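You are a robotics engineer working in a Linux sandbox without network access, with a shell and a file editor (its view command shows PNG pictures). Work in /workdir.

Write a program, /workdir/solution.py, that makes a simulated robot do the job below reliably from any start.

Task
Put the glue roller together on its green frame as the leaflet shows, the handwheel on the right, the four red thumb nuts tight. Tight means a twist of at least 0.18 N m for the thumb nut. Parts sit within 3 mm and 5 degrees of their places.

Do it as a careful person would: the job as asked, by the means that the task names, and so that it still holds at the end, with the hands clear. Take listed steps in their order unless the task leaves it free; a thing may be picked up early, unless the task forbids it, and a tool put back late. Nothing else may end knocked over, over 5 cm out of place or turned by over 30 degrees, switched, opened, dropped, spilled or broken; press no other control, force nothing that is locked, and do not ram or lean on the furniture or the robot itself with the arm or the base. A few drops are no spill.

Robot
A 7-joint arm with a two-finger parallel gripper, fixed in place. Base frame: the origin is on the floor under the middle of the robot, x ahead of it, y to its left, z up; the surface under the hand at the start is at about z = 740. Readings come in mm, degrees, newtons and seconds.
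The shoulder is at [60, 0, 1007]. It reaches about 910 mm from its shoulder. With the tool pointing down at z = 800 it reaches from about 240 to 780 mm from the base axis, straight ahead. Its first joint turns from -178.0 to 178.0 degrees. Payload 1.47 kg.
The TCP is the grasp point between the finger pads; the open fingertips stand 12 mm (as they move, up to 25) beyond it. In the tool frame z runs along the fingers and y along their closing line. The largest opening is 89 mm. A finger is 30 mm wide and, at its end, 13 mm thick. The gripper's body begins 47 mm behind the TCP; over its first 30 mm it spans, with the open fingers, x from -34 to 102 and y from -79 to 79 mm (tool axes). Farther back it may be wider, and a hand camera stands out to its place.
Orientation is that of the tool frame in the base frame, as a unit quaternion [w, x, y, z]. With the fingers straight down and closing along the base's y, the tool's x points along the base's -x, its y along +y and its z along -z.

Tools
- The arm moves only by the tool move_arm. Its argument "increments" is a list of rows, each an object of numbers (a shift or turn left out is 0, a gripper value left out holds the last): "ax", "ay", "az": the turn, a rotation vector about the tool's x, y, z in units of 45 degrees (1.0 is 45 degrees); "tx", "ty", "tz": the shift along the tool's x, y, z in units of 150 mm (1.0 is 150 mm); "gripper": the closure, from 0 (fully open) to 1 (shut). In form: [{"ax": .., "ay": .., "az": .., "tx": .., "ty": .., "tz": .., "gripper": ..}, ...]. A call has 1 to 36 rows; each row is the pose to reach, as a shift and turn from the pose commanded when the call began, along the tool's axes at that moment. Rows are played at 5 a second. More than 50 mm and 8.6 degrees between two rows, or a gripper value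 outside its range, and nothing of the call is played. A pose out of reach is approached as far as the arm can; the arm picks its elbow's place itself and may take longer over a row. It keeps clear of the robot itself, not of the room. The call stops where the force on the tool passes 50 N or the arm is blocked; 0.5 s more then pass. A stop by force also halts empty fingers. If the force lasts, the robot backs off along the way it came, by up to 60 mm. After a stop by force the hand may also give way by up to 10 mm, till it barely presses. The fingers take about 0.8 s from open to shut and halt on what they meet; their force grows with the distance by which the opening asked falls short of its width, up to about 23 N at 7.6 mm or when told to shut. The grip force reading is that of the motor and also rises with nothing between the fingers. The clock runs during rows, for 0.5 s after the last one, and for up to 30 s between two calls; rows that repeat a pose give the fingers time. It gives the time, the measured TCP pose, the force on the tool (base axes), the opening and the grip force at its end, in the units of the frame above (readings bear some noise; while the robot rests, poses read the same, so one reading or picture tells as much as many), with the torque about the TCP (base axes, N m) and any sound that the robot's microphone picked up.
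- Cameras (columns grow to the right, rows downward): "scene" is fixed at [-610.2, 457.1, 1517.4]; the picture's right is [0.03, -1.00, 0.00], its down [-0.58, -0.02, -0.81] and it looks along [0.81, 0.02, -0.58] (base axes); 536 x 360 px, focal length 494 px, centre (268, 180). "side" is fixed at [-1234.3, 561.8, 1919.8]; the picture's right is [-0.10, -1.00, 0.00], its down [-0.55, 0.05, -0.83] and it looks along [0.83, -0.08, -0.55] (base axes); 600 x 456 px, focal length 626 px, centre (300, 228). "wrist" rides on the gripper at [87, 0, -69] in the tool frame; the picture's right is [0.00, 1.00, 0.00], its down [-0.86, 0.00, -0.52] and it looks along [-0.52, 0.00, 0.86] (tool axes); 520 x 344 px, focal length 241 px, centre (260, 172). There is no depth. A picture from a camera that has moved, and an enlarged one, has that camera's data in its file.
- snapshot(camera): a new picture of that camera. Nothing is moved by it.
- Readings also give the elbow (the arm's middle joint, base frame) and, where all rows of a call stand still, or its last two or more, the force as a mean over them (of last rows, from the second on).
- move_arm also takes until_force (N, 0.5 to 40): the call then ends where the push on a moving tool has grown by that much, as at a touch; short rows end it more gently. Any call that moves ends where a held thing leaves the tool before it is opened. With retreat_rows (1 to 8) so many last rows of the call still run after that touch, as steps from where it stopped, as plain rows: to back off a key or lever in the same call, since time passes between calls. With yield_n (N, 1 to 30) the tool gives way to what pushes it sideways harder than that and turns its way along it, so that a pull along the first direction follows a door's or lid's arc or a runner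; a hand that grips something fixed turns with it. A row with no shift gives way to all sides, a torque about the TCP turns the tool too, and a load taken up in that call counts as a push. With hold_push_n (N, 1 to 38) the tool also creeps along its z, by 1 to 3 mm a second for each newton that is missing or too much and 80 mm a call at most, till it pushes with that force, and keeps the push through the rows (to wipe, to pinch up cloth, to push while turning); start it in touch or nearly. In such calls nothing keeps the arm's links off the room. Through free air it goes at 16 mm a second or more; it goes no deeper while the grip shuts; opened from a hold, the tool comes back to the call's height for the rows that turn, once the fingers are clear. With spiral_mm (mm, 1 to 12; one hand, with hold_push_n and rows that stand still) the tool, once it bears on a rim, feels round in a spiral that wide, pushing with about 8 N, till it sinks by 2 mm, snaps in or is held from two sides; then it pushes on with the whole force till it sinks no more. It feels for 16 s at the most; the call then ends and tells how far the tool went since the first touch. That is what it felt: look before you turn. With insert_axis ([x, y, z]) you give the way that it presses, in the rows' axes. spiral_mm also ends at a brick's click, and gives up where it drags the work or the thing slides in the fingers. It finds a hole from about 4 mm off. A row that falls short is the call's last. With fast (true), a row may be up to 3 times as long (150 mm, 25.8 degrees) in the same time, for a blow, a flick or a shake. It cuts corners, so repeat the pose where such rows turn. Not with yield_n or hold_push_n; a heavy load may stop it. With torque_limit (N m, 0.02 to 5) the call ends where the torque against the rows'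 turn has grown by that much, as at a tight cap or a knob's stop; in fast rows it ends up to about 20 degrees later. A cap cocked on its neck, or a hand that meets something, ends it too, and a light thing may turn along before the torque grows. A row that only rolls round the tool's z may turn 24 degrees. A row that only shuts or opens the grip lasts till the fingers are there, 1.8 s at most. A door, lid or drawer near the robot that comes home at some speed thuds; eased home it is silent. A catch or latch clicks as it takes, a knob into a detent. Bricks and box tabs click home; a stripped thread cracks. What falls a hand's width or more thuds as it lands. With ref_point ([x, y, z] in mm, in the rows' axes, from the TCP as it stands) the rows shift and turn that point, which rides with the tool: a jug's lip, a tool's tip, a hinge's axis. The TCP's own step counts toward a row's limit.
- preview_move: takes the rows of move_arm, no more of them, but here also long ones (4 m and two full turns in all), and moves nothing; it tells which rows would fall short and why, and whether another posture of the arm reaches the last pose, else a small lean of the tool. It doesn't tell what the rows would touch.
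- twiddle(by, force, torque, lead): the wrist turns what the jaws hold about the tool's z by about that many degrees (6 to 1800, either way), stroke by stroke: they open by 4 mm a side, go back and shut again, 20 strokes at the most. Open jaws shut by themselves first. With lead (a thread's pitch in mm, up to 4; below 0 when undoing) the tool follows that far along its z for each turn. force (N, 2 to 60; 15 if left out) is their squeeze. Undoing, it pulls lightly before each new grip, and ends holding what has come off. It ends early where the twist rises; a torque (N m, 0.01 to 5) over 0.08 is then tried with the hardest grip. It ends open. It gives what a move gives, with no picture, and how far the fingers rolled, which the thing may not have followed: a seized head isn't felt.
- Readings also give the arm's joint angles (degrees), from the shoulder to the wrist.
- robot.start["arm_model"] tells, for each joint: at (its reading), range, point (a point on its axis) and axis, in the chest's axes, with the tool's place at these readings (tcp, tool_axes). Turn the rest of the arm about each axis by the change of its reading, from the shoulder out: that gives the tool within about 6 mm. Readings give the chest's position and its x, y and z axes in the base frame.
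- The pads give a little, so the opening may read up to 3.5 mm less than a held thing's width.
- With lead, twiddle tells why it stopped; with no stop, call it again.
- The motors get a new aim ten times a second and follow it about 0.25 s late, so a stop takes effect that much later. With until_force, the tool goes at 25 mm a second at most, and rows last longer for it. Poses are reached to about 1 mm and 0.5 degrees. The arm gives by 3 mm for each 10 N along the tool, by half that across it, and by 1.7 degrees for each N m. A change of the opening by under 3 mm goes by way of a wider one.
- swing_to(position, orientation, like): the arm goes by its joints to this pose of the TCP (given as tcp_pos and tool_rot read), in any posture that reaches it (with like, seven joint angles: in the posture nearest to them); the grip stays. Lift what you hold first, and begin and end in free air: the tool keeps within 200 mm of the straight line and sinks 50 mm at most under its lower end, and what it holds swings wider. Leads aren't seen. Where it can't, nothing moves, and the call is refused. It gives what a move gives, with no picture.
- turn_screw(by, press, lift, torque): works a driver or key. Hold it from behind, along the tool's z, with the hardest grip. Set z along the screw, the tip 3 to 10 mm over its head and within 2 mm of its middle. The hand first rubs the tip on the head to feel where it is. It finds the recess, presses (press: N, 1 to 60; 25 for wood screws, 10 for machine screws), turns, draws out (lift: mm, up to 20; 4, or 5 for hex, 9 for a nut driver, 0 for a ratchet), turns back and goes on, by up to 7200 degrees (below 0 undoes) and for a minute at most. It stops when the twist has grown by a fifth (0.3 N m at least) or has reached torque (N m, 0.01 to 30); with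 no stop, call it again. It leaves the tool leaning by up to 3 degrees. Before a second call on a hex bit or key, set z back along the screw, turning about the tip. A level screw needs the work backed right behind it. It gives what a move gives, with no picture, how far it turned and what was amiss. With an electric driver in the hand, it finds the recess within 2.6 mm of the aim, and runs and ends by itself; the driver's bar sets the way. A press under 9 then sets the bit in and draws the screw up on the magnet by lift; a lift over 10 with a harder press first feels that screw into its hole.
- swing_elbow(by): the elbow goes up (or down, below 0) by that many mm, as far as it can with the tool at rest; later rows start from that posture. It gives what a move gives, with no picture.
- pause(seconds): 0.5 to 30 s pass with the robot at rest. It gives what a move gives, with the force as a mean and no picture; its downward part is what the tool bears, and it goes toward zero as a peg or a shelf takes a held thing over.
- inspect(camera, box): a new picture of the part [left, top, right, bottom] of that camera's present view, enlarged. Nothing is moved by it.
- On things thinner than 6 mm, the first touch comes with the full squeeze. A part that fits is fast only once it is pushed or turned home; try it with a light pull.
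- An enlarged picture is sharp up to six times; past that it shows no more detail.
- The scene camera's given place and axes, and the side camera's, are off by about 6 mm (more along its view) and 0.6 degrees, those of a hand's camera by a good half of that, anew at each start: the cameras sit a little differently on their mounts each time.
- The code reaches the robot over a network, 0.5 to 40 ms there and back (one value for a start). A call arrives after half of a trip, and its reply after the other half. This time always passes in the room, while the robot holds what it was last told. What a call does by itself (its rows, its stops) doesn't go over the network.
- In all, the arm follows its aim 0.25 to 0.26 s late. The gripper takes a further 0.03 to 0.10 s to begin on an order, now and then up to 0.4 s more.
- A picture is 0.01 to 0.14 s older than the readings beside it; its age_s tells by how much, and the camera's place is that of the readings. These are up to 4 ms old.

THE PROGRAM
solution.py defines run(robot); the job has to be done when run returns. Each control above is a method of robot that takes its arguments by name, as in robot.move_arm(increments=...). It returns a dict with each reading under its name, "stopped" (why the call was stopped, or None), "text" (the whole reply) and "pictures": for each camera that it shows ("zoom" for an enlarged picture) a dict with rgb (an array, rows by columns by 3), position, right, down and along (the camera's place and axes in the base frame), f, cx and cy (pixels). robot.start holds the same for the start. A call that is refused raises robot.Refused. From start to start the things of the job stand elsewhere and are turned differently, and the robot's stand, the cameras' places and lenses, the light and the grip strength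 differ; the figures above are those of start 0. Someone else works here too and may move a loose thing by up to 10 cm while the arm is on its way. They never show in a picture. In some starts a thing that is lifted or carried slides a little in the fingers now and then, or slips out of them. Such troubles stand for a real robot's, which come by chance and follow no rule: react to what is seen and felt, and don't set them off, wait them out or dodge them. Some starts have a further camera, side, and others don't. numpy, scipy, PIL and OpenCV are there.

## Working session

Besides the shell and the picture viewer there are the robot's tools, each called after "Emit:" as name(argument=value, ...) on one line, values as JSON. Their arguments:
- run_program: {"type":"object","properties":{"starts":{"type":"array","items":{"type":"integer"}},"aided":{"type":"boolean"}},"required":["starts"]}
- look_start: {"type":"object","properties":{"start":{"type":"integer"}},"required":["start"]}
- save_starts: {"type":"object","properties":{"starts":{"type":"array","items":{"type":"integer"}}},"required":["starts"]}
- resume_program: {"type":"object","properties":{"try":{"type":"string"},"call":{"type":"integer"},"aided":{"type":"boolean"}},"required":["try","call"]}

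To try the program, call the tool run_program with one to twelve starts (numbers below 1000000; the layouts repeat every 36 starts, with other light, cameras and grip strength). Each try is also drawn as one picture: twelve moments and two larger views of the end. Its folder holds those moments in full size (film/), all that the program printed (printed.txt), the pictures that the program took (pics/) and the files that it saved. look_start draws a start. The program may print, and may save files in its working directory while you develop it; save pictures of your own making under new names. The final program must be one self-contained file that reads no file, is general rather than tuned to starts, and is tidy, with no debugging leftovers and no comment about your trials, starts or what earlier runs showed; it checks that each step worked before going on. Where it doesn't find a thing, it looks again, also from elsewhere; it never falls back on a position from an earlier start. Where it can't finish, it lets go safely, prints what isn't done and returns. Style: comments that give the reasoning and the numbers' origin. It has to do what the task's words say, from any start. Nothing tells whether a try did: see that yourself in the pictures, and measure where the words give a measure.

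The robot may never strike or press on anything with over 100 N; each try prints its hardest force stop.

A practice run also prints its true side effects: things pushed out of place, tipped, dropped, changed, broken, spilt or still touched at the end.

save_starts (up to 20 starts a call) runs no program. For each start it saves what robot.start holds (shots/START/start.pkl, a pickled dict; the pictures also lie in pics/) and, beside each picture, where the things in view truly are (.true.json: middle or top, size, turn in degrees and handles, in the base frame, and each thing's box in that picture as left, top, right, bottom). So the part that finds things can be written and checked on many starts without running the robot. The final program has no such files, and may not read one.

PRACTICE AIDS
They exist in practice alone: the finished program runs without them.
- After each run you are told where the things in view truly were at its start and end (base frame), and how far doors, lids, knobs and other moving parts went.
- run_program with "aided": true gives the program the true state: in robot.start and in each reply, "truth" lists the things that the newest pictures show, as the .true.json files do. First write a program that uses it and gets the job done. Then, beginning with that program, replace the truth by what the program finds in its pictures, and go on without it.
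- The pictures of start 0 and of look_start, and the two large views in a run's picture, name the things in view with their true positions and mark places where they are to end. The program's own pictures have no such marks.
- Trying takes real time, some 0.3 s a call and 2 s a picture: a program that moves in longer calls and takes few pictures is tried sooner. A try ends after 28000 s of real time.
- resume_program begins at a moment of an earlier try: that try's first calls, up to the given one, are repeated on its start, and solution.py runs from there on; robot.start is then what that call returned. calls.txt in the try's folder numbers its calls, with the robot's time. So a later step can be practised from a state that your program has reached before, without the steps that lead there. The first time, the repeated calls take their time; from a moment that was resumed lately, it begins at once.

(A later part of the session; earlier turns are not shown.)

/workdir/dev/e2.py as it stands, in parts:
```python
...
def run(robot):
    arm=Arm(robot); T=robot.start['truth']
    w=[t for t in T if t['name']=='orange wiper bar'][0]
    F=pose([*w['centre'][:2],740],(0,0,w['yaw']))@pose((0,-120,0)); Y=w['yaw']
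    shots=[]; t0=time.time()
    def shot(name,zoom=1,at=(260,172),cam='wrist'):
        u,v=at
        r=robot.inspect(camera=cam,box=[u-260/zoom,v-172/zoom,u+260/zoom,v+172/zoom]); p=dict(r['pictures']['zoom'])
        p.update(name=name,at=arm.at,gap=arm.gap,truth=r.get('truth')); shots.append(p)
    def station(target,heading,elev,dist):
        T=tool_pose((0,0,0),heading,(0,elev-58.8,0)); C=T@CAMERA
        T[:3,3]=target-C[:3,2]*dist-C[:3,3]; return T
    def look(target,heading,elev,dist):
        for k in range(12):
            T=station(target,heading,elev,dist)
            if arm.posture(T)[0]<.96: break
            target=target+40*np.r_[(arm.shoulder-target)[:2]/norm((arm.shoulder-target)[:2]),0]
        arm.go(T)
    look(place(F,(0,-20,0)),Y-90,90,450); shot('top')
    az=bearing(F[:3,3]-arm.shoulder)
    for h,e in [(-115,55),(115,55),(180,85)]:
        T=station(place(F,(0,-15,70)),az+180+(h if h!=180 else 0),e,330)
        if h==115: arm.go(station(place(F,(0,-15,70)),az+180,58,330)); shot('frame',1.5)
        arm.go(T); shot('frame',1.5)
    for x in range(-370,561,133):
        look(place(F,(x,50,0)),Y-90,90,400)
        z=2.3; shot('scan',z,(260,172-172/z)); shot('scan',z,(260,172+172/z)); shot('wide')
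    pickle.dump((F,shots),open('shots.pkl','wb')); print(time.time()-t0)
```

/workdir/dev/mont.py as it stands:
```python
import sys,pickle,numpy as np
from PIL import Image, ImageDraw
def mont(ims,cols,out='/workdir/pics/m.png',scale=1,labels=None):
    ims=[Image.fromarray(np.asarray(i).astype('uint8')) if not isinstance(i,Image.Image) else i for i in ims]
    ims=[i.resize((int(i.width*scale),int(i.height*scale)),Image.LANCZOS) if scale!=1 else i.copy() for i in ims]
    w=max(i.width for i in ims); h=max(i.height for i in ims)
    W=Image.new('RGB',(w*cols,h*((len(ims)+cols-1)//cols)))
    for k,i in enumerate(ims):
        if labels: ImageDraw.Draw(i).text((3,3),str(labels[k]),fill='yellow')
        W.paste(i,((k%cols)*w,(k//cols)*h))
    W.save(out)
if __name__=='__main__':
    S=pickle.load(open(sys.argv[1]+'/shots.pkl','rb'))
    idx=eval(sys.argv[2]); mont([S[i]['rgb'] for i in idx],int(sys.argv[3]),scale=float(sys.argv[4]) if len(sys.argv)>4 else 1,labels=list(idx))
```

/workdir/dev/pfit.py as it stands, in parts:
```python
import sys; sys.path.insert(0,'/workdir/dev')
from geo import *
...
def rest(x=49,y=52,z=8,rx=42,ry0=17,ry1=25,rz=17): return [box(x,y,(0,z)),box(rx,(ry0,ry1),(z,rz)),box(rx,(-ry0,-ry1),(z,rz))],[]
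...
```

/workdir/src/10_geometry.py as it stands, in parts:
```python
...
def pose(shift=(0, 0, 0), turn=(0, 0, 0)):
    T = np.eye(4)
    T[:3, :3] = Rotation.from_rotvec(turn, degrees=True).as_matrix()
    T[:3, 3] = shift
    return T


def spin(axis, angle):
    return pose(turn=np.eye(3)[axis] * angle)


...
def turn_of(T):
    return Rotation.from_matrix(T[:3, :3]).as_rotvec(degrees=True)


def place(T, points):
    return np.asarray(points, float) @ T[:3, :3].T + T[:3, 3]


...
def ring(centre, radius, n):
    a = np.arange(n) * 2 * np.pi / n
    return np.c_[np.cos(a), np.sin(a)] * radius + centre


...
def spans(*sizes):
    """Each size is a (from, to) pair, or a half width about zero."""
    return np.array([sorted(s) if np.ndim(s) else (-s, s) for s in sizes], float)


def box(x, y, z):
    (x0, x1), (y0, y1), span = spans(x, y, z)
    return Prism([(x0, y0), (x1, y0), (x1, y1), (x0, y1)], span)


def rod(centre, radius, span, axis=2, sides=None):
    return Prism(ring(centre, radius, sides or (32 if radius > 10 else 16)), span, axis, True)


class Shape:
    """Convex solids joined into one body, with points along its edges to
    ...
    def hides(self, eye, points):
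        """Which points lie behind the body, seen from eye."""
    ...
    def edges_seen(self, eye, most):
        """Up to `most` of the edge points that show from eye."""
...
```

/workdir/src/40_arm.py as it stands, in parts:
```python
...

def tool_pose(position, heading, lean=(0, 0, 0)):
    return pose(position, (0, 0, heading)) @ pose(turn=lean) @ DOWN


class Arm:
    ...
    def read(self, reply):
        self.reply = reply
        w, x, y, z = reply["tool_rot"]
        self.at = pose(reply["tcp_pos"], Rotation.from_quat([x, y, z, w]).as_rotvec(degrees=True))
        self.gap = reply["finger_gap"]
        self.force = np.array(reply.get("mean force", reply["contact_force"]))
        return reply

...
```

View /workdir/pics/m.png

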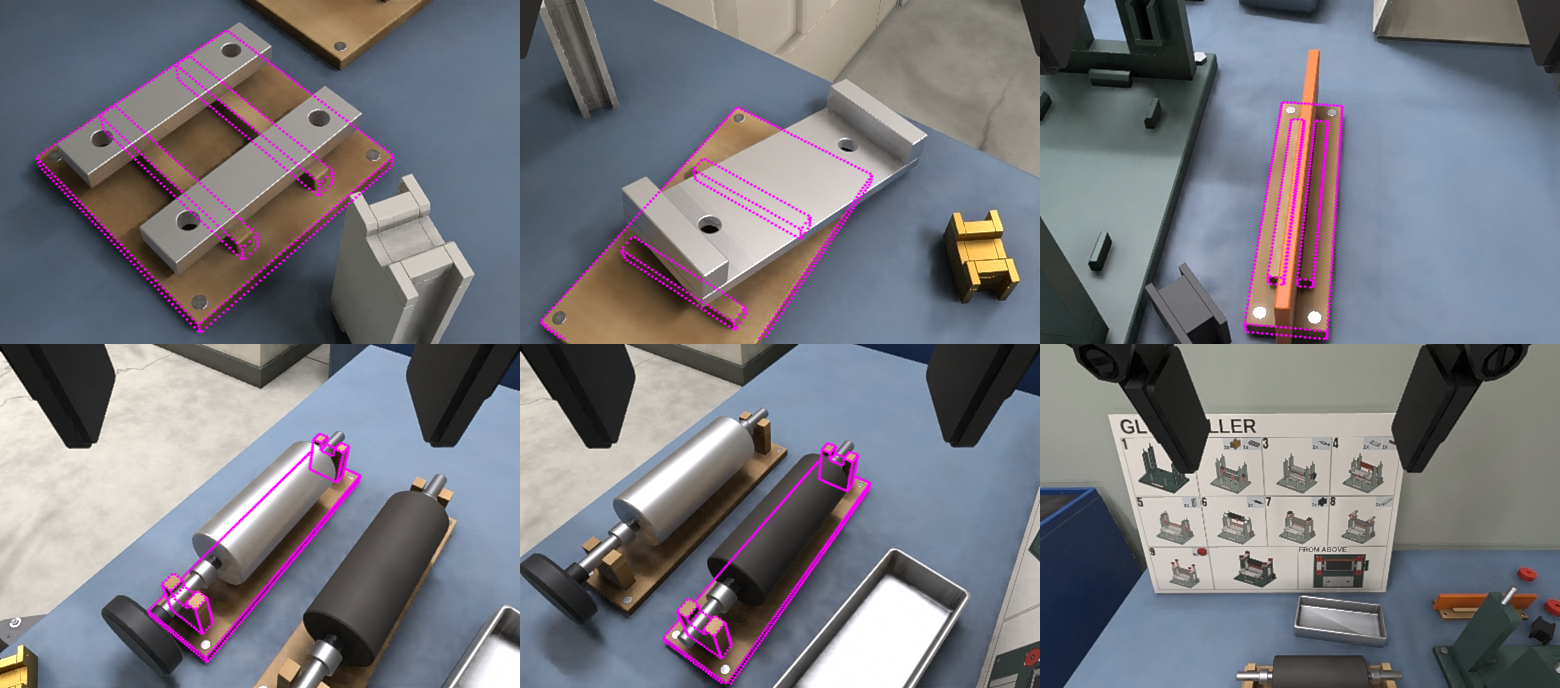

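```bash
cd /workdir
cat > src/20_models.py <<'E'
# ---------------------------------------------------------------- the things
# Sizes were measured in close-up pictures. A standing thing's origin is the
# middle of its underside; a roller's is the middle of its barrel. The frame's
# x runs to the right as seen from its label, its y to the back.

SIDES = (-1, 1)


def frame_shape():
    solids = [box(108, (-112, 56), (0, 12))]
    for a in SIDES:
        solids += [box((79 * a, 91 * a), 47, (12, 29)),                          # sill
                   rod((42 * a, -80), 8, (12, 60)), rod((42 * a, -80), 3.8, (60, 66)),
                   box((69 * a, 74 * a), 12, (12, 17)),                          # trough's end stop
                   box((72 * a, 79 * a), (21, 25.2), (41, 67)),                  # wiper's slot
                   box((72 * a, 79 * a), (31.8, 36), (41, 67))]
        for b in SIDES:
            solids += [box((79.1 * a, 90.9 * a), (12.5 * b, 47 * b), (29, 144)),  # post
                       rod((85 * a, 33 * b), 3, (144, 169)),                     # stud
                       box((37 * a, 53 * a), (30 * b, 34.6 * b), (12, 17))]      # trough's side stop
    return Shape(solids, step=3)


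def block_shape(height, notch_below, notch_above):
    """H in plan, to slide between two posts; a notch takes a roller's shaft."""
    low, high = 5.5 * notch_below, height - 5.5 * notch_above
    solids = [box(6.5, 11.9, (low, high))]
    for a in SIDES:
        solids.append(box((6.5 * a, 9.8 * a), 16.9, (low, high)))
        for span in [(0, low)] * notch_below + [(high, height)] * notch_above:
            solids.append(box(6.5, (6.5 * a, 11.9 * a), span))
            solids += [box((6.5 * b, 9.8 * b), (6.5 * a, 16.9 * a), span) for b in SIDES]
    return Shape(solids, step=1.5)


def roller_shape(wheel):
    solids = [rod((0, 0), 22, (-55.5, 55.5), 0), rod((0, 0), 5, (-101, 112 if wheel else 101), 0)]
    solids += [rod((0, 0), 8, (63.2 * a, 73.1 * a), 0) for a in SIDES]
    return Shape(solids + [rod((0, 0), 25, (111.7, 125), 0)] * wheel, step=2.5)


def trough_shape():
    walls = [s for a in SIDES for s in (box(67.4, (26.6 * a, 28.4 * a), (2, 28)),
                                        box((65.6 * a, 67.4 * a), 26.6, (2, 28)))]
    return Shape([box(67.4, 28.4, (0, 2))] + walls, step=2.5)


def drilled(solids, spots, radius, thickness):
    holes = [(x, y, z, radius, up) for x, y in spots for z, up in ((0, -1), (thickness, 1))]
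    return Shape(solids, holes)


def rest_shape(x, y, rail_x, rail_y, rail_top):
    rails = [box(rail_x, (rail_y[0] * a, rail_y[1] * a), (7.7, rail_top)) for a in SIDES]
    return Shape([box(x, y, (0, 7.7))] + rails, step=3)


def cradle_shape():
    forks = [box((80 * a, 90 * a), 14, (7.7, 33)) for a in SIDES]
    forks += [box((80 * a, 90 * a), (6 * b, 14 * b), (33, 41)) for a in SIDES for b in SIDES]
    return Shape([box(100, 26, (0, 7.7))] + forks, step=3)


class Kind:
    """What is known of one sort of thing.
    period: the turn about its z after which it looks the same
    two_way: it is the same upside down
    rests: heights above the bench at which its origin is to be expected"""

    def __init__(self, name, count, colour, shape, period=180, two_way=False, rests=(0,), loose=True):
        self.name, self.count, self.colour, self.shape = name, count, colour, shape
        self.period, self.rests, self.loose = period, rests, loose
        self.radius = norm((shape.high - shape.low)[:2]) / 2
        self.symmetries = [spin(2, a) for a in range(0, 360, period)]
        if two_way:
            over = pose(shape.middle) @ spin(0, 180) @ pose(-shape.middle)
            self.symmetries += [S @ over for S in self.symmetries]


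FRAME = Kind("frame", 1, "green", frame_shape(), period=360, loose=False)
BRASS = Kind("brass bearing block", 2, "brass", block_shape(20, False, True))
TROUGH = Kind("glue trough", 1, "metal", trough_shape())
STEEL = Kind("steel glue roller", 1, "metal", roller_shape(True), period=360, rests=(38,))
FEED = Kind("feed table", 1, "metal", drilled(
    [box(65.6, 26.9, (0, 6))] + [box((54.5 * a, 65.6 * a), 26.9, (6, 20)) for a in SIDES],
    [(-42, 0), (42, 0)], 4.7, 6), rests=(12,))
WIPER = Kind("orange wiper bar", 1, "orange", Shape([box(78, 2.8, (0, 34))]), two_way=True, rests=(8,))
SPACER = Kind("white spacer block", 2, "metal", block_shape(74, True, True), two_way=True)
RUBBER = Kind("rubber roller", 1, "black", roller_shape(False), rests=(38,))
BLACK = Kind("black bearing block", 2, "black", block_shape(22, True, False))
BRIDGE = Kind("bridge bar", 2, "metal", drilled([box(9.9, 46.9, (0, 9))], [(0, -33), (0, 33)], 4.05, 9),
              two_way=True, rests=(16.7,))
NUT = Kind("thumb nut", 4, "red", Shape([rod((0, 0), 13.55, (5, 17), sides=12), rod((0, 0), 6, (0, 5))],
                                        [(0, 0, 17, 3.35, 1), (0, 0, 0, 3.35, -1)], step=1.5), period=30)
WOODEN_RESTS = [Kind("roller cradle", 2, "wood", cradle_shape(), loose=False),
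                Kind("wiper stand", 1, "wood", rest_shape(70, 18, 50, (3, 10), 15), loose=False),
                Kind("bridge rest", 1, "wood", rest_shape(50, 52, 42, (16, 24), 16.7), loose=False),
                Kind("feed table rest", 1, "wood", rest_shape(40, 70, 30, (21, 29), 16.5), loose=False)]

# ---------------------------------------------------------------- the hand

OPENING = 88.8
CAMERA = pose((87, 0, -69)) @ spin(1, -31.2) @ spin(2, 90)  # in the tool frame


def tip_depth(gap):
    """How far the fingertips stand beyond the TCP: they swing on 51 mm links."""
    return np.sqrt(51 ** 2 - (gap / 2 - 9) ** 2) - 25.7


def finger_boxes(gap):
    tip, g = tip_depth(gap), gap / 2
    return [b for a in SIDES for b in (
        spans(15.5, (g * a, (g + 8.5) * a), (tip - 41, tip)),                    # pad and its plate
        spans(7.5, (g * a, (g + 15) * a), (tip - 45, tip - 8)),                  # backing
        spans(14, (min(g + 5, 22) * a, (g + 20) * a), (-50, tip - 41)),          # link
        spans(10, (g * a, (g + 36) * a), (-60, tip - 46)))]                      # heel


BODY_BOXES = [spans(25.5, 51, (-75, -48)), spans(29, 53, (-100, -72)), spans(40, 55, (-260, -100)),
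              spans(7, 87, (-92, -43)),                                          # outer knuckles
              spans((72, 111), 19, (-102, -62)), spans((25, 85), 8, (-135, -92)),  # camera, its arm
              spans((-56, -28), 22, (-130, -80))]                                # cable box


@lru_cache(16)
def fingers_shape(gap):
    """The fingers as the wrist camera sees them, with a millimetre to spare."""
    return Shape([box(*(b + [-1, 1])) for b in finger_boxes(gap)], step=20)


E
cat > src/30_vision.py <<'E'
# ---------------------------------------------------------------- pictures

BENCH_RGB = np.array([100., 124., 157.])  # the bench's blue when grey things look grey
DIRECTIONS = 8                            # of edges, over half a turn


def ramp(x, zero, one):
    return np.clip((x - zero) / (one - zero), 0, 1)


def colour_share(rgb, colour):
    """0 to 1: how well balanced colours fit a paint. Ratios of the channels
    hold in shade and glare; brightness only parts black from metal."""
    r, g, b = np.moveaxis(np.log(rgb + 6), -1, 0)
    warm, yellow, light = r - g, g - b, rgb.mean(-1)
    grey = ramp(warm + yellow, -.3, -.2) * ramp(warm + yellow, .42, .3) * ramp(warm - yellow, -.2, -.12)
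    return {
        "bench": lambda: ramp(warm + yellow, -.2, -.3) * ramp(yellow, -.08, -.14) * ramp(light, 25, 40),
        "green": lambda: ramp(warm, -.06, -.12) * ramp(yellow, -.14, -.07),
        "red": lambda: ramp(warm - yellow, .3, .5),
        "orange": lambda: ramp(warm, .25, .4) * ramp(yellow, .2, .35),
        "brass": lambda: ramp(yellow, .25, .45) * ramp(yellow - 1.6 * warm, 0, .15),
        "wood": lambda: ramp(yellow, .15, .25) * ramp(warm, .08, .15) * ramp(warm, .6, .5),
        "metal": lambda: grey * ramp(light, 45, 70),
        "black": lambda: grey * ramp(light, 125, 95),
    }[colour]()


class View:
    """One picture, with the camera's pose and colours balanced on the bench."""

    def __init__(self, picture, mount=np.eye(4), fingers=None, balance=None):
        u, _, vt = np.linalg.svd(np.c_[picture["right"], picture["down"], picture["along"]])
        self.given = pose(picture["position"])
        self.given[:3, :3] = u @ vt
        self.T = self.given @ mount
        self.f = picture["f"]
        self.centre = np.array([picture["cx"], picture["cy"]]) - .5
        self.fingers = [fingers] if fingers else []
        rgb = picture["rgb"].astype(np.float32)
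        self.size = np.array(rgb.shape[1::-1])
        self.balance = self._balance(rgb, balance)
        self.rgb = (rgb * self.balance).astype(np.float32)
        self.maps = {}

    @staticmethod
    def _balance(rgb, known):
        pixels = rgb[::3, ::3].reshape(-1, 3)
        r, g, b = pixels.T
        blue = pixels[(b > 1.15 * r) & (b > 1.06 * g) & (b < 1.9 * r) & (g > 1.03 * r) & (b > 50)]
        if len(blue) < .04 * len(pixels):
            return np.ones(3) if known is None else known
        return BENCH_RGB / np.median(blue, axis=0)

    @property
    def eye(self):
        return self.T[:3, 3]

    def project(self, points):
        q = (points - self.eye) @ self.T[:3, :3]
        return q[..., :2] / np.maximum(q[..., 2:], 1) * self.f + self.centre

    def on_level(self, uv, z):
        """Where the rays through these pixels meet the height z."""
        uv = (np.asarray(uv, float) - self.centre) / self.f
        rays = np.concatenate([uv, np.ones_like(uv[..., :1])], -1) @ self.T[:3, :3].T
        return self.eye + rays * (z - self.eye[2]) / np.minimum(rays[..., 2:], -.2)

    def pixel(self, point):
        """The size of a pixel at that point, in mm."""
        return (point - self.eye) @ self.T[:3, 2] / self.f

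    def shows(self, points, others=()):
        uv = self.project(points)
        clear = ((uv > 3) & (uv < self.size - 4)).all(1)
        for shape, T in self.fingers + list(others):
            if clear.any() and self._may_hide(shape, T, points[clear]):
                back = inv(T)
                clear[clear] = ~shape.hides(place(back, self.eye), place(back, points[clear]))
        return clear

    def _may_hide(self, shape, T, points):
        a, b = self.project(place(T, shape.corners)), self.project(points)
        return (a.min(0) < b.max(0)).all() and (b.min(0) < a.max(0)).all()

    def sample(self, uv):
        uv = np.asarray(uv, np.float32)
        return cv2.remap(self.rgb, uv[..., 0], uv[..., 1], cv2.INTER_LINEAR, borderMode=cv2.BORDER_REPLICATE)

    def match_edges(self, shape, T, reach, others, most=450):
        """For the shape's visible edge points: the point, the edge's normal in
        the picture, the offset along it to the likeliest edge, its contrast,
        and whether the point lies on the shape's outline."""
        eye = place(inv(T), self.eye)
        i = shape.edges_seen(eye, most)
        points = place(T, shape.points[i])
        uv = self.project(points)
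        tangent = self.project(points + shape.tangents[i] @ T[:3, :3].T) - uv
        length = norm(tangent, axis=1)
        keep = self.shows(points, others) & (length * self.pixel(T[:3, 3]) > .25)  # not seen end on
        if keep.sum() < 8:
            return None
        i, points, uv, tangent = i[keep], points[keep], uv[keep], tangent[keep] / length[keep, None]
        normal = tangent[:, ::-1] * [1, -1]
        steps = np.arange(-int(2 * reach) - 5, int(2 * reach) + 6) / 2
        line = uv[:, None] + steps[:, None] * normal[:, None]
        profile = sum(self.sample(line + k * tangent[:, None]) for k in (-1.5, 0, 1.5)) / 3
        slope = 2 * norm(gaussian_filter1d(profile, 1.4, axis=1, order=1, mode="nearest"), axis=2)
        left, mid, right, steps = slope[:, :-2], slope[:, 1:-1], slope[:, 2:], steps[1:-1]
        peak = (mid >= left) & (mid > right) & (np.abs(steps) <= reach)
        best = np.arange(len(uv)), np.argmax(peak * mid / (mid + 8) * np.exp(-(steps / reach) ** 2), axis=1)
        a, b, c = left[best], mid[best], right[best]
        offset = steps[best[1]] + np.clip((a - c) / np.minimum(a - 2 * b + c, -1e-6), -1, 1) / 4
        f1, f2 = [(n[i] * (eye - shape.points[i])).sum(1) > 0 for n in (shape.n1, shape.n2)]
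        return points, normal, offset, b * peak[best], f1 != f2

    def level_map(self, z, cell):
        """The picture laid flat on the height z: the first cell's place, the
        colours, where they are valid, and edge strength by direction."""
        if cell not in self.maps:
            corners = self.on_level(np.array([[0, 0], [0, 1], [1, 0], [1, 1]]) * self.size, z)[:, :2]
            low = np.maximum(corners.min(0), self.eye[:2] - 600)
            high = np.minimum(corners.max(0), self.eye[:2] + 600)
            x, y = np.meshgrid(*[np.arange(a, b, cell) for a, b in zip(low, high)])
            uv = self.project(np.dstack([x, y, np.full_like(x, z)]))
            free = np.zeros(self.size[::-1], np.uint8)
            free[2:-2, 2:-2] = 1
            for shape, T in self.fingers:
                for solid in shape.solids:
                    hull = cv2.convexHull(self.project(place(T, solid.corners)).astype(np.int32))
                    cv2.fillConvexPoly(free, hull, 0)
            valid = cv2.remap(free, uv.astype(np.float32), None, cv2.INTER_NEAREST) > 0
            rgb = cv2.GaussianBlur(self.sample(uv), (0, 0), .7)
            gx, gy = [cv2.Sobel(rgb, -1, *d, scale=1 / 8) for d in ((1, 0), (0, 1))]
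            across = [norm(gx * np.float32(c) + gy * np.float32(s), axis=2)
                      for c, s in ring((0, 0), 1, 2 * DIRECTIONS)[:DIRECTIONS]]
            edges = []
            for k in range(DIRECTIONS):  # an edge changes across its direction, not along it
                e = np.maximum(across[k - DIRECTIONS // 2] - 1.5 * across[k], 0) * valid
                edges.append(cv2.GaussianBlur(e / (e + 5), (0, 0), .8).astype(np.float16))
            self.maps[cell] = low, rgb, valid, np.array(edges)
        return self.maps[cell]


# ---------------------------------------------------------------- fitting models

# How far a pose may be from its first guess: mm along and degrees about x, y, z.
STANDING = (20, 20, .7, .2, .2, 20)
TUMBLED = (20, 20, 15, 12, 12, 20)


def fit(shape, T, views, reaches, spread=STANDING, others=(), axes=np.eye(3), mount=None):
    """Moves a shape until its edges lie on those in the pictures, searching
    less far (mm) each round. With a mount, the camera's seat on the hand is
    fitted too and returned as well."""
    spread = np.r_[spread, [] if mount is None else [3, 3, 3, .4, .4, .4]]
    scale = np.resize([1, 1, 1, *[np.pi / 180] * 3], len(spread))
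    total = np.zeros(len(spread))
    for reach in reaches:
        middle = place(T, shape.middle)
        slopes, misses, weights, widths = [], [], [], []
        for view in views:
            pixels = np.clip(reach / max(view.pixel(middle), .01), 2, 30)
            found = view.match_edges(shape, T, pixels, others)
            if found is None:
                continue
            points, normal, offset, contrast, _ = found
            q = (points - view.eye) @ view.T[:3, :3]
            g = np.c_[normal, -(normal * q[:, :2]).sum(1) / q[:, 2]] * view.f / q[:, 2:]
            h = g @ view.T[:3, :3].T
            slope = np.c_[h @ axes, np.cross(points - middle, h) @ axes, -g, -np.cross(q, g)]
            slopes.append(slope[:, :len(spread)] * scale)
            misses.append(offset)
            # Neighbouring points err alike: a picture counts as about 100 good ones.
            weights.append(contrast / (contrast + 6) * (contrast > 1) * min(1, 100 / len(q)))
            widths.append(np.full(len(q), pixels / 3))
        if not slopes:
            break
        J, miss, weight, width = map(np.concatenate, (slopes, misses, weights, widths))
        step = np.zeros(len(spread))
        for _ in range(6):
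            w = weight / (1 + ((miss - J @ step) / width) ** 2) ** 2 / np.maximum(width, 1)
            step = np.linalg.solve(J.T @ (J * w[:, None]) + np.diag(spread ** -2.),
                                   J.T @ (w * miss) - total / spread ** 2)
        total += step
        T = pose(middle + axes @ step[:3], axes @ step[3:6]) @ pose(-middle) @ T
        if mount is not None:
            mount = mount @ pose(step[6:9], step[9:])
            for view in views:
                view.T = view.given @ mount
    return T if mount is None else (T, mount)


def agreement(kind, T, views, others=()):
    """0 to 1: the share of a thing's outline found in the pictures, times the
    share of its surface that has its colour. None if too little of it shows."""
    shape, edges, paint, shown = kind.shape, [], [], 0
    skin = shape.skin[::len(shape.skin) // 400 + 1]
    for view in views:
        facing = place(T, skin[~shape.hides(place(inv(T), view.eye), skin)])
        clear = view.shows(facing, others)
        slack = max(1., .4 / max(view.pixel(T[:3, 3]), .01))
        found = view.match_edges(shape, T, 2.5 * slack, others) if clear.sum() > 8 else None
        if found is None:
            continue
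        _, _, offset, contrast, outline = found
        edges += list((ramp(np.abs(offset), 1.5 * slack, .6 * slack) * ramp(contrast, 1, 3))[outline])
        rgb = view.sample(view.project(facing[clear])[None])[0]
        paint += list(colour_share(rgb, kind.colour))
        shown = max(shown, clear.mean())
    if shown < .3 or not edges:
        return None
    return np.mean(edges) * ramp(np.mean(paint), .1, .55)


def guesses(kind, rest, view, level, allowed, most=3):
    """Likely poses of a thing that lies as `rest` does (its turn and height
    above the bench), at any place and heading in one picture from above."""
    shape = kind.shape
    above = place(inv(rest), (0, 1, 5000))
    points = place(rest, shape.points)
    radius = norm(points[:, :2], axis=1).max()
    cell = 1. if radius < 55 else 2.
    low, rgb, valid, edges = view.level_map(level, cell)
    paint = colour_share(rgb, kind.colour) * valid

    i = shape.edges_seen(above, 10000)
    upward = np.maximum(shape.n1[i] @ rest[2, :3], shape.n2[i] @ rest[2, :3]) > .3
    tangent = shape.tangents[i] @ rest[:3, :3].T
    keep = np.flatnonzero((upward | shape.round[i]) & (np.abs(tangent[:, 2]) < .7))
    keep = keep[np.linspace(0, len(keep) - 1, 70).astype(int)]
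    rim, rim_angle = points[i][keep], np.degrees(np.arctan2(tangent[keep, 1], tangent[keep, 0]))
    top = shape.skin[~shape.hides(above, shape.skin)]
    top = place(rest, top[np.linspace(0, len(top) - 1, 24).astype(int)]) * [.85, .85, 1]

    # Only places that have the thing's colour about them are tried.
    height = np.median(top[:, 2])
    eye_height = view.eye[2] - level
    row, col = 2 * np.argwhere(cv2.blur(paint, (11, 11))[::2, ::2] > .4).T
    spots = (low + np.c_[col, row] * cell - view.eye[:2]) * (1 - height / eye_height)
    spots = spots[allowed(spots + view.eye[:2])].astype(np.float32)

    def cells(spots, model):
        flat = (spots[:, None] + model[:, :2]) * (eye_height / (eye_height - model[:, 2:])) + view.eye[:2]
        col, row = np.moveaxis(np.round((flat - low) / cell).astype(int), -1, 0)
        return np.clip(row, 0, len(paint) - 1), np.clip(col, 0, paint.shape[1] - 1)

    found = []
    period = kind.period if abs(rest[2, 2]) > .9 else 360
    for heading in np.linspace(0, period, int(np.radians(period) * radius / (2.5 * cell)) + 1, endpoint=False):
        turn = spin(2, heading)
        share = paint[cells(spots, place(turn, top))].mean(1)
        near = np.flatnonzero(share > .4)
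        direction = np.round((rim_angle + heading) * DIRECTIONS / 180).astype(int) % DIRECTIONS
        score = edges[(direction, *cells(spots[near], place(turn, rim)))].mean(1, dtype=np.float32)
        score *= ramp(share[near], 0, .7)
        found += [(score[k], heading, spots[near[k]] + view.eye[:2]) for k in np.argsort(-score)[:30]]
    best = []
    for score, heading, spot in sorted(found, key=lambda f: -f[0]):
        if score < .12 or len(best) == most:
            break
        if all(norm(spot - T[:2, 3]) > 15 for _, T in best):
            best.append((score, pose((*spot, level), (0, 0, heading)) @ rest))
    return best


E
cat > dev/off.py <<'E'
import sys,glob,pickle,time; sys.path.insert(0,'/workdir/dev')
from mont import mont
for f in sorted(glob.glob('/workdir/src/*.py')): exec(compile(open(f).read(),f,'exec'))
np.set_printoptions(suppress=True,precision=2,linewidth=170)
KINDS={k.name:k for k in [BRASS,TROUGH,STEEL,FEED,WIPER,SPACER,RUBBER,BLACK,BRIDGE,NUT]}
allT=pickle.load(open('/workdir/dev/allT.pkl','rb'))
def true_pose(t):
    k=KINDS[t['name']]; return pose(t['centre'],(0,0,t['yaw']))@pose(-k.shape.middle)
def overlay(view,items,scale=1.5,others=(),raw=False):
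    im=cv2.resize(np.clip(view.rgb/view.balance,0,255).astype('uint8'),None,fx=scale,fy=scale,interpolation=cv2.INTER_CUBIC)
    for sh,T in items:
        P=place(T,sh.points[sh.edges_seen(place(inv(T),view.eye),900)]); P=P[view.shows(P,others)]
        for q in (view.project(P)+.5)*scale-.5: cv2.circle(im,(int(round(q[0]*8)),int(round(q[1]*8))),5,(255,0,255),-1,cv2.LINE_AA,3)
    return im
def mkview(p,mount=np.eye(4)): return View(p,mount,(fingers_shape(round(p['gap'])),p['at']))
E
cat > /tmp/t.py <<'E'
exec(open('/workdir/dev/off.py').read())
for s in (0,6,8,16):
    F,S=pickle.load(open(f'runs/008_start{s}/shots.pkl','rb'))
    V=[mkview(p) for p in S]; t=time.time()
    g=guesses(FRAME,np.eye(4),V[0],740,lambda p:np.ones(len(p),bool)); print(s,[(round(float(a),2),(inv(F)@T)[:3,3],turn_of(inv(F)@T)[2].round(1)) for a,T in g],time.time()-t)
    T,M=fit(FRAME.shape,g[0][1],V[:5],(8,6,5,4,3,2,2,1.5,1,1),(20,20,10,.05,.05,20),mount=np.eye(4))
    print('  F',(inv(F)@T)[:3,3],turn_of(inv(F)@T),'M',M[:3,3],turn_of(M),agreement(FRAME,T,V[:5]),time.time()-t)
    V=[mkview(p,M) for p in S if p['name']=='scan']; oth=[(FRAME.shape,T)]
    for k in list(KINDS.values())+WOODEN_RESTS:
        t=time.time(); rest=pose((0,0,k.rests[0]))
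        G=sorted([x for v in V for x in guesses(k,rest,v,T[2,3],lambda p:np.abs(place(inv(T),np.c_[p,p[:,:1]])[:,1]-55)<215)],key=lambda x:-x[0]); t1=time.time()-t
        U=[]
        for a,P in G:
            if all(norm(P[:3,3]-Q[:3,3])>10 for _,Q in U): U.append((a,P))
        out=[]
        for a,P in U[:k.count+3]:
            P=fit(k.shape,P,V,(6,4,3,2,1.5),TUMBLED if k is FEED else STANDING,oth); ag=agreement(k,P,V,oth)
            d=min([norm(place(P,k.shape.middle)-x['centre']) for x in allT[s] if x['name']==k.name] or [-1])
            out.append(f'{a:.2f}/{ag or 0:.2f}/{d:.1f}' if d>=0 else f'{a:.2f}/{ag or 0:.2f}/{(inv(T)@P)[:2,3].round()}')
        print('  ',k.name[:8],*out,f't={t1:.1f},{time.time()-t:.1f}')
E
python3 /tmp/t.py
```

```text
0 [(0.37, array([ 0.34, -0.95,  0.  ]), np.float64(0.9)), (0.28, array([37.89, -0.95,  0.  ]), np.float64(-98.3)), (0.28, array([-13.07,  12.47,   0.  ]), np.float64(81.7))] 2.5966238975524902
  F [ 0.15 -0.75 -0.1 ] [-0.01 -0.    0.09] M [-2.    1.15 -3.94] [ 0.18 -0.09  0.07] 0.7664355736670267 2.8212709426879883
   brass be 0.66/0.51/0.9 0.55/0.77/1.1 0.14/0.13/15.2 0.12/0.12/16.0 t=1.1,1.4
   glue tro 0.75/0.71/1.3 0.66/0.31/16.1 0.62/0.24/179.7 0.58/0.31/173.4 t=2.3,2.6
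   steel gl 0.48/0.31/22.1 0.48/0.33/3.6 0.47/0.38/241.5 0.47/0.42/240.9 t=9.7,10.0
   feed tab 0.60/0.60/695.4 0.50/0.45/681.6 0.47/0.60/774.0 0.44/0.33/701.4 t=2.2,2.4
   orange w 0.75/0.96/1.3 0.70/0.88/11.8 0.67/0.79/17.1 0.60/0.68/32.2 t=0.1,0.3
   white sp 0.67/0.85/0.4 0.63/0.85/0.5 0.45/0.27/143.4 0.43/0.26/99.1 0.43/0.26/501.3 t=8.5,8.9
   rubber r 0.49/0.84/0.7 0.44/0.43/23.1 0.43/0.41/12.9 0.31/0.44/38.0 t=0.6,0.9
   black be 0.61/0.78/0.9 0.53/0.30/215.5 0.52/0.37/199.7 0.52/0.35/189.2 0.51/0.88/0.9 t=2.1,2.6
   bridge b 0.84/0.79/0.2 0.84/0.80/0.9 0.57/0.39/635.2 0.54/0.20/658.1 0.51/0.04/629.5 t=17.1,17.3
   thumb nu 0.80/0.80/0.7 0.80/0.80/0.7 0.74/0.82/0.2 0.60/0.84/89.7 t=0.1,0.2
   roller c 0.24/0.16/[386. -76.] 0.24/0.25/[414. -62.] 0.23/0.12/[386. -53.] 0.22/0.10/[ 30. 112.] 0.22/0.35/[414. -16.] t=0.4,0.7
   wiper st 0.67/0.54/[  0. 120.] 0.63/0.45/[ 17. 120.] 0.62/0.41/[-18. 120.] 0.45/0.31/[ 41. 120.] t=0.4,0.6
   bridge r 0.42/0.40/[392. -42.] 0.39/0.53/[410. -41.] 0.36/0.30/[398. -81.] 0.35/0.33/[394. -28.] t=0.4,0.5
   feed tab 0.68/0.74/[400. -46.] 0.49/0.59/[400. -86.] 0.48/0.44/[400. -26.] 0.25/0.18/[347. 116.] t=0.4,0.6
6 [(0.42, array([2.39, 3.1 , 0.  ]), np.float64(1.8)), (0.29, array([  6.18, -53.8 ,   0.  ]), np.float64(-178.2)), (0.29, array([25.15, -4.49,  0.  ]), np.float64(-88.2))] 1.9704153537750244
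  F [-0.3  -0.65  0.05] [-0.    0.01 -0.09] M [-2.45  0.72 -3.83] [-0.4  -0.29 -0.12] 0.8431213696676673 2.14517879486084
   brass be 0.54/0.86/1.1 0.54/0.62/1.3 0.16/0.17/14.5 t=0.6,0.7
   glue tro 0.73/0.70/1.1 0.66/0.55/13.9 0.63/0.32/175.2 0.62/0.34/181.6 t=2.6,2.8
   steel gl 0.50/0.36/86.3 0.48/0.46/5.3 0.47/0.32/22.1 0.45/0.38/240.0 t=10.6,10.9
   feed tab 0.59/0.85/1.4 0.59/0.61/371.1 0.48/0.63/486.8 0.48/0.62/353.7 t=2.3,2.5
   orange w 0.75/0.94/1.1 0.67/0.34/15.1 0.66/0.83/15.9 0.50/0.55/31.5 t=0.1,0.3
   white sp 0.68/0.93/0.6 0.64/0.82/0.8 0.46/0.33/18.6 0.45/0.30/443.3 0.44/0.31/412.5 t=8.7,9.1
   rubber r 0.57/0.88/0.8 0.47/0.56/16.9 0.44/0.27/14.2 0.43/0.55/22.1 t=0.6,0.9
   black be 0.58/0.81/1.2 0.54/0.42/460.8 0.53/0.50/64.5 0.52/0.48/440.2 0.50/0.42/450.5 t=1.5,1.8
   bridge b 0.84/0.83/0.8 0.82/0.77/0.8 0.59/0.56/636.1 0.56/0.55/658.4 0.52/0.20/399.4 t=15.2,15.4
   thumb nu 0.77/0.89/131.3 0.53/0.83/0.8 0.48/0.68/0.9 0.28/0.31/1.3 0.25/0.17/134.0 t=0.1,0.2
   roller c 0.26/0.12/[ 20. 114.] 0.25/0.20/[416. -15.] 0.25/0.17/[386. -63.] 0.25/0.30/[414. -73.] 0.25/0.12/[-28. 115.] t=0.4,0.7
   wiper st 0.69/0.60/[ -0. 120.] 0.65/0.52/[ 16. 120.] 0.64/0.45/[-17. 120.] 0.47/0.40/[ 37. 120.] t=0.4,0.5
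   bridge r 0.43/0.37/[399. -42.] 0.42/0.45/[398. -25.] 0.38/0.37/[398. -77.] 0.37/0.40/[410. -41.] t=0.3,0.5
   feed tab 0.69/0.86/[400. -45.] 0.50/0.59/[400. -84.] 0.46/0.57/[400. -26.] 0.28/0.32/[376.  94.] t=0.3,0.5
8 [(0.38, array([-0.35,  1.42,  0.  ]), np.float64(-0.0)), (0.29, array([18.62, -6.17,  0.  ]), np.float64(-88.2)), (0.29, array([-23.11, -55.49,   0.  ]), np.float64(180.0))] 1.581117868423462
  F [ 0.46 -0.08  0.35] [-0.    0.01 -0.19] M [ 0.28 -1.53 -4.79] [-0.15  0.36  0.03] 0.8259283660964617 1.7412102222442627
   brass be 0.62/0.71/0.2 0.58/0.92/0.9 0.18/0.07/14.3 0.14/0.24/13.8 t=0.5,0.7
   glue tro 0.69/0.77/0.5 0.64/0.29/163.8 0.63/0.38/169.4 0.60/0.45/467.8 t=2.2,2.4
   steel gl 0.48/0.44/6.4 0.48/0.46/168.2 0.47/0.28/22.8 0.47/0.33/86.7 t=9.4,9.6
   feed tab 0.62/0.80/0.8 0.60/0.65/466.9 0.50/0.40/450.7 0.47/0.54/556.7 t=2.3,2.4
   orange w 0.77/0.85/1.3 0.69/0.70/16.8 0.68/0.48/16.4 0.46/0.78/27.3 t=0.1,0.2
   white sp 0.67/0.70/0.1 0.62/0.84/1.5 0.44/0.44/336.9 0.44/0.28/302.7 0.43/0.24/327.3 t=8.1,8.4
   rubber r 0.53/0.85/0.4 0.46/0.31/13.0 0.46/0.54/16.6 0.40/0.23/32.1 t=0.6,0.8
   black be 0.60/0.74/0.8 0.56/0.47/0.4 0.49/0.42/239.4 0.49/0.31/128.6 0.48/0.25/127.2 t=1.6,1.8
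   bridge b 0.84/0.76/1.3 0.83/0.80/1.4 0.60/0.55/636.1 0.57/0.24/659.5 0.53/0.43/574.8 t=19.8,19.9
   thumb nu 0.79/0.81/0.8 0.77/0.78/103.4 0.48/0.52/2.1 0.37/0.79/1.0 t=0.1,0.2
   roller c 0.27/0.31/[385. -14.] 0.24/0.12/[386. -51.] 0.23/0.30/[413. -72.] 0.23/0.10/[ 12. 114.] 0.23/0.16/[386. -75.] t=0.4,0.7
   wiper st 0.69/0.58/[ -0. 120.] 0.65/0.45/[ 16. 120.] 0.63/0.43/[-18. 120.] 0.48/0.32/[ 40. 120.] t=0.4,0.6
   bridge r 0.42/0.40/[394. -24.] 0.40/0.33/[399. -39.] 0.37/0.30/[398. -76.] 0.30/0.15/[348. 103.] t=0.4,0.5
   feed tab 0.69/0.39/[400. -42.] 0.45/0.31/[400. -52.] 0.45/0.51/[400. -21.] 0.44/0.45/[400. -88.] t=0.3,0.5
16 [(0.39, array([2.94, 2.54, 0.  ]), np.float64(-0.0)), (0.29, array([25.7 , -5.05,  0.  ]), np.float64(-86.3)), (0.29, array([-19.82, -54.37,   0.  ]), np.float64(180.0))] 2.0233092308044434
  F [ 0.32 -0.25 -0.23] [0.   0.01 0.02] M [-1.57 -0.44 -0.55] [-0.28  0.08  0.08] 0.8315753425467718 2.20729923248291
   brass be 0.70/0.53/1.1 0.52/0.84/1.1 0.21/0.08/18.3 0.15/0.20/13.8 0.12/0.09/18.1 t=0.6,1.0
   glue tro 0.78/0.70/0.8 0.66/0.59/11.9 0.66/0.33/667.8 0.64/0.32/655.3 t=1.8,2.0
   steel gl 0.57/0.88/89.6 0.55/0.55/88.7 0.53/0.46/110.1 0.52/0.48/7.1 t=8.0,8.3
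   feed tab 0.62/0.73/3.6 0.61/0.57/649.4 0.51/0.57/13.8 0.47/0.52/664.5 t=1.9,2.1
   orange w 0.76/0.88/0.9 0.70/0.35/14.8 0.68/0.74/18.4 0.44/0.68/27.5 t=0.1,0.3
   white sp 0.69/0.86/0.7 0.65/0.91/1.1 0.48/0.51/19.4 0.46/0.38/388.7 0.45/0.45/431.8 t=6.6,7.0
   rubber r 0.62/0.88/0.7 0.55/0.59/21.0 0.54/0.53/47.5 0.36/0.53/77.8 t=0.6,0.8
   black be 0.56/0.73/0.8 0.51/0.29/341.4 0.50/0.26/289.5 0.50/0.15/304.3 0.49/0.35/247.5 t=1.1,1.4
   bridge b 0.87/0.85/0.3 0.78/0.78/0.2 0.60/0.33/638.5 0.57/0.32/663.4 0.55/0.36/628.6 t=12.1,12.3
   thumb nu 0.82/0.90/91.6 0.80/0.88/0.6 0.79/0.90/0.4 0.59/0.87/0.4 0.24/0.15/98.9 t=0.1,0.2
   roller c 0.31/0.16/[385. -53.] 0.28/0.28/[417. -53.] 0.25/0.33/[383.  -8.] 0.21/0.11/[ 13. 116.] 0.19/0.11/[ 30. 116.] t=0.4,0.8
   wiper st 0.67/0.48/[ -0. 120.] 0.61/0.36/[-15. 120.] 0.58/0.43/[ 13. 120.] 0.43/0.39/[ 26. 122.] t=0.4,0.6
   bridge r 0.46/0.52/[398. -40.] 0.41/0.44/[398. -24.] 0.40/0.46/[410. -42.] 0.24/0.18/[373. 103.] t=0.4,0.5
   feed tab 0.64/0.59/[400. -37.] 0.45/0.46/[400. -53.] 0.45/0.60/[400. -22.] 0.42/0.50/[400.   5.] t=0.4,0.5
```

```bash
cd /workdir; ls; wc -l src/*.py dev/*.py
```

```text
__pycache__
build.sh
dev
pics
runs
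shots
solution.py
src
start0
  159 src/10_geometry.py
  131 src/20_models.py
  266 src/30_vision.py
  128 src/40_arm.py
   23 dev/e1.py
   31 dev/e2.py
   65 dev/explib.py
  108 dev/geo.py
   14 dev/mont.py
   15 dev/off.py
   68 dev/pfit.py
   15 dev/tri.py
 1023 total
```

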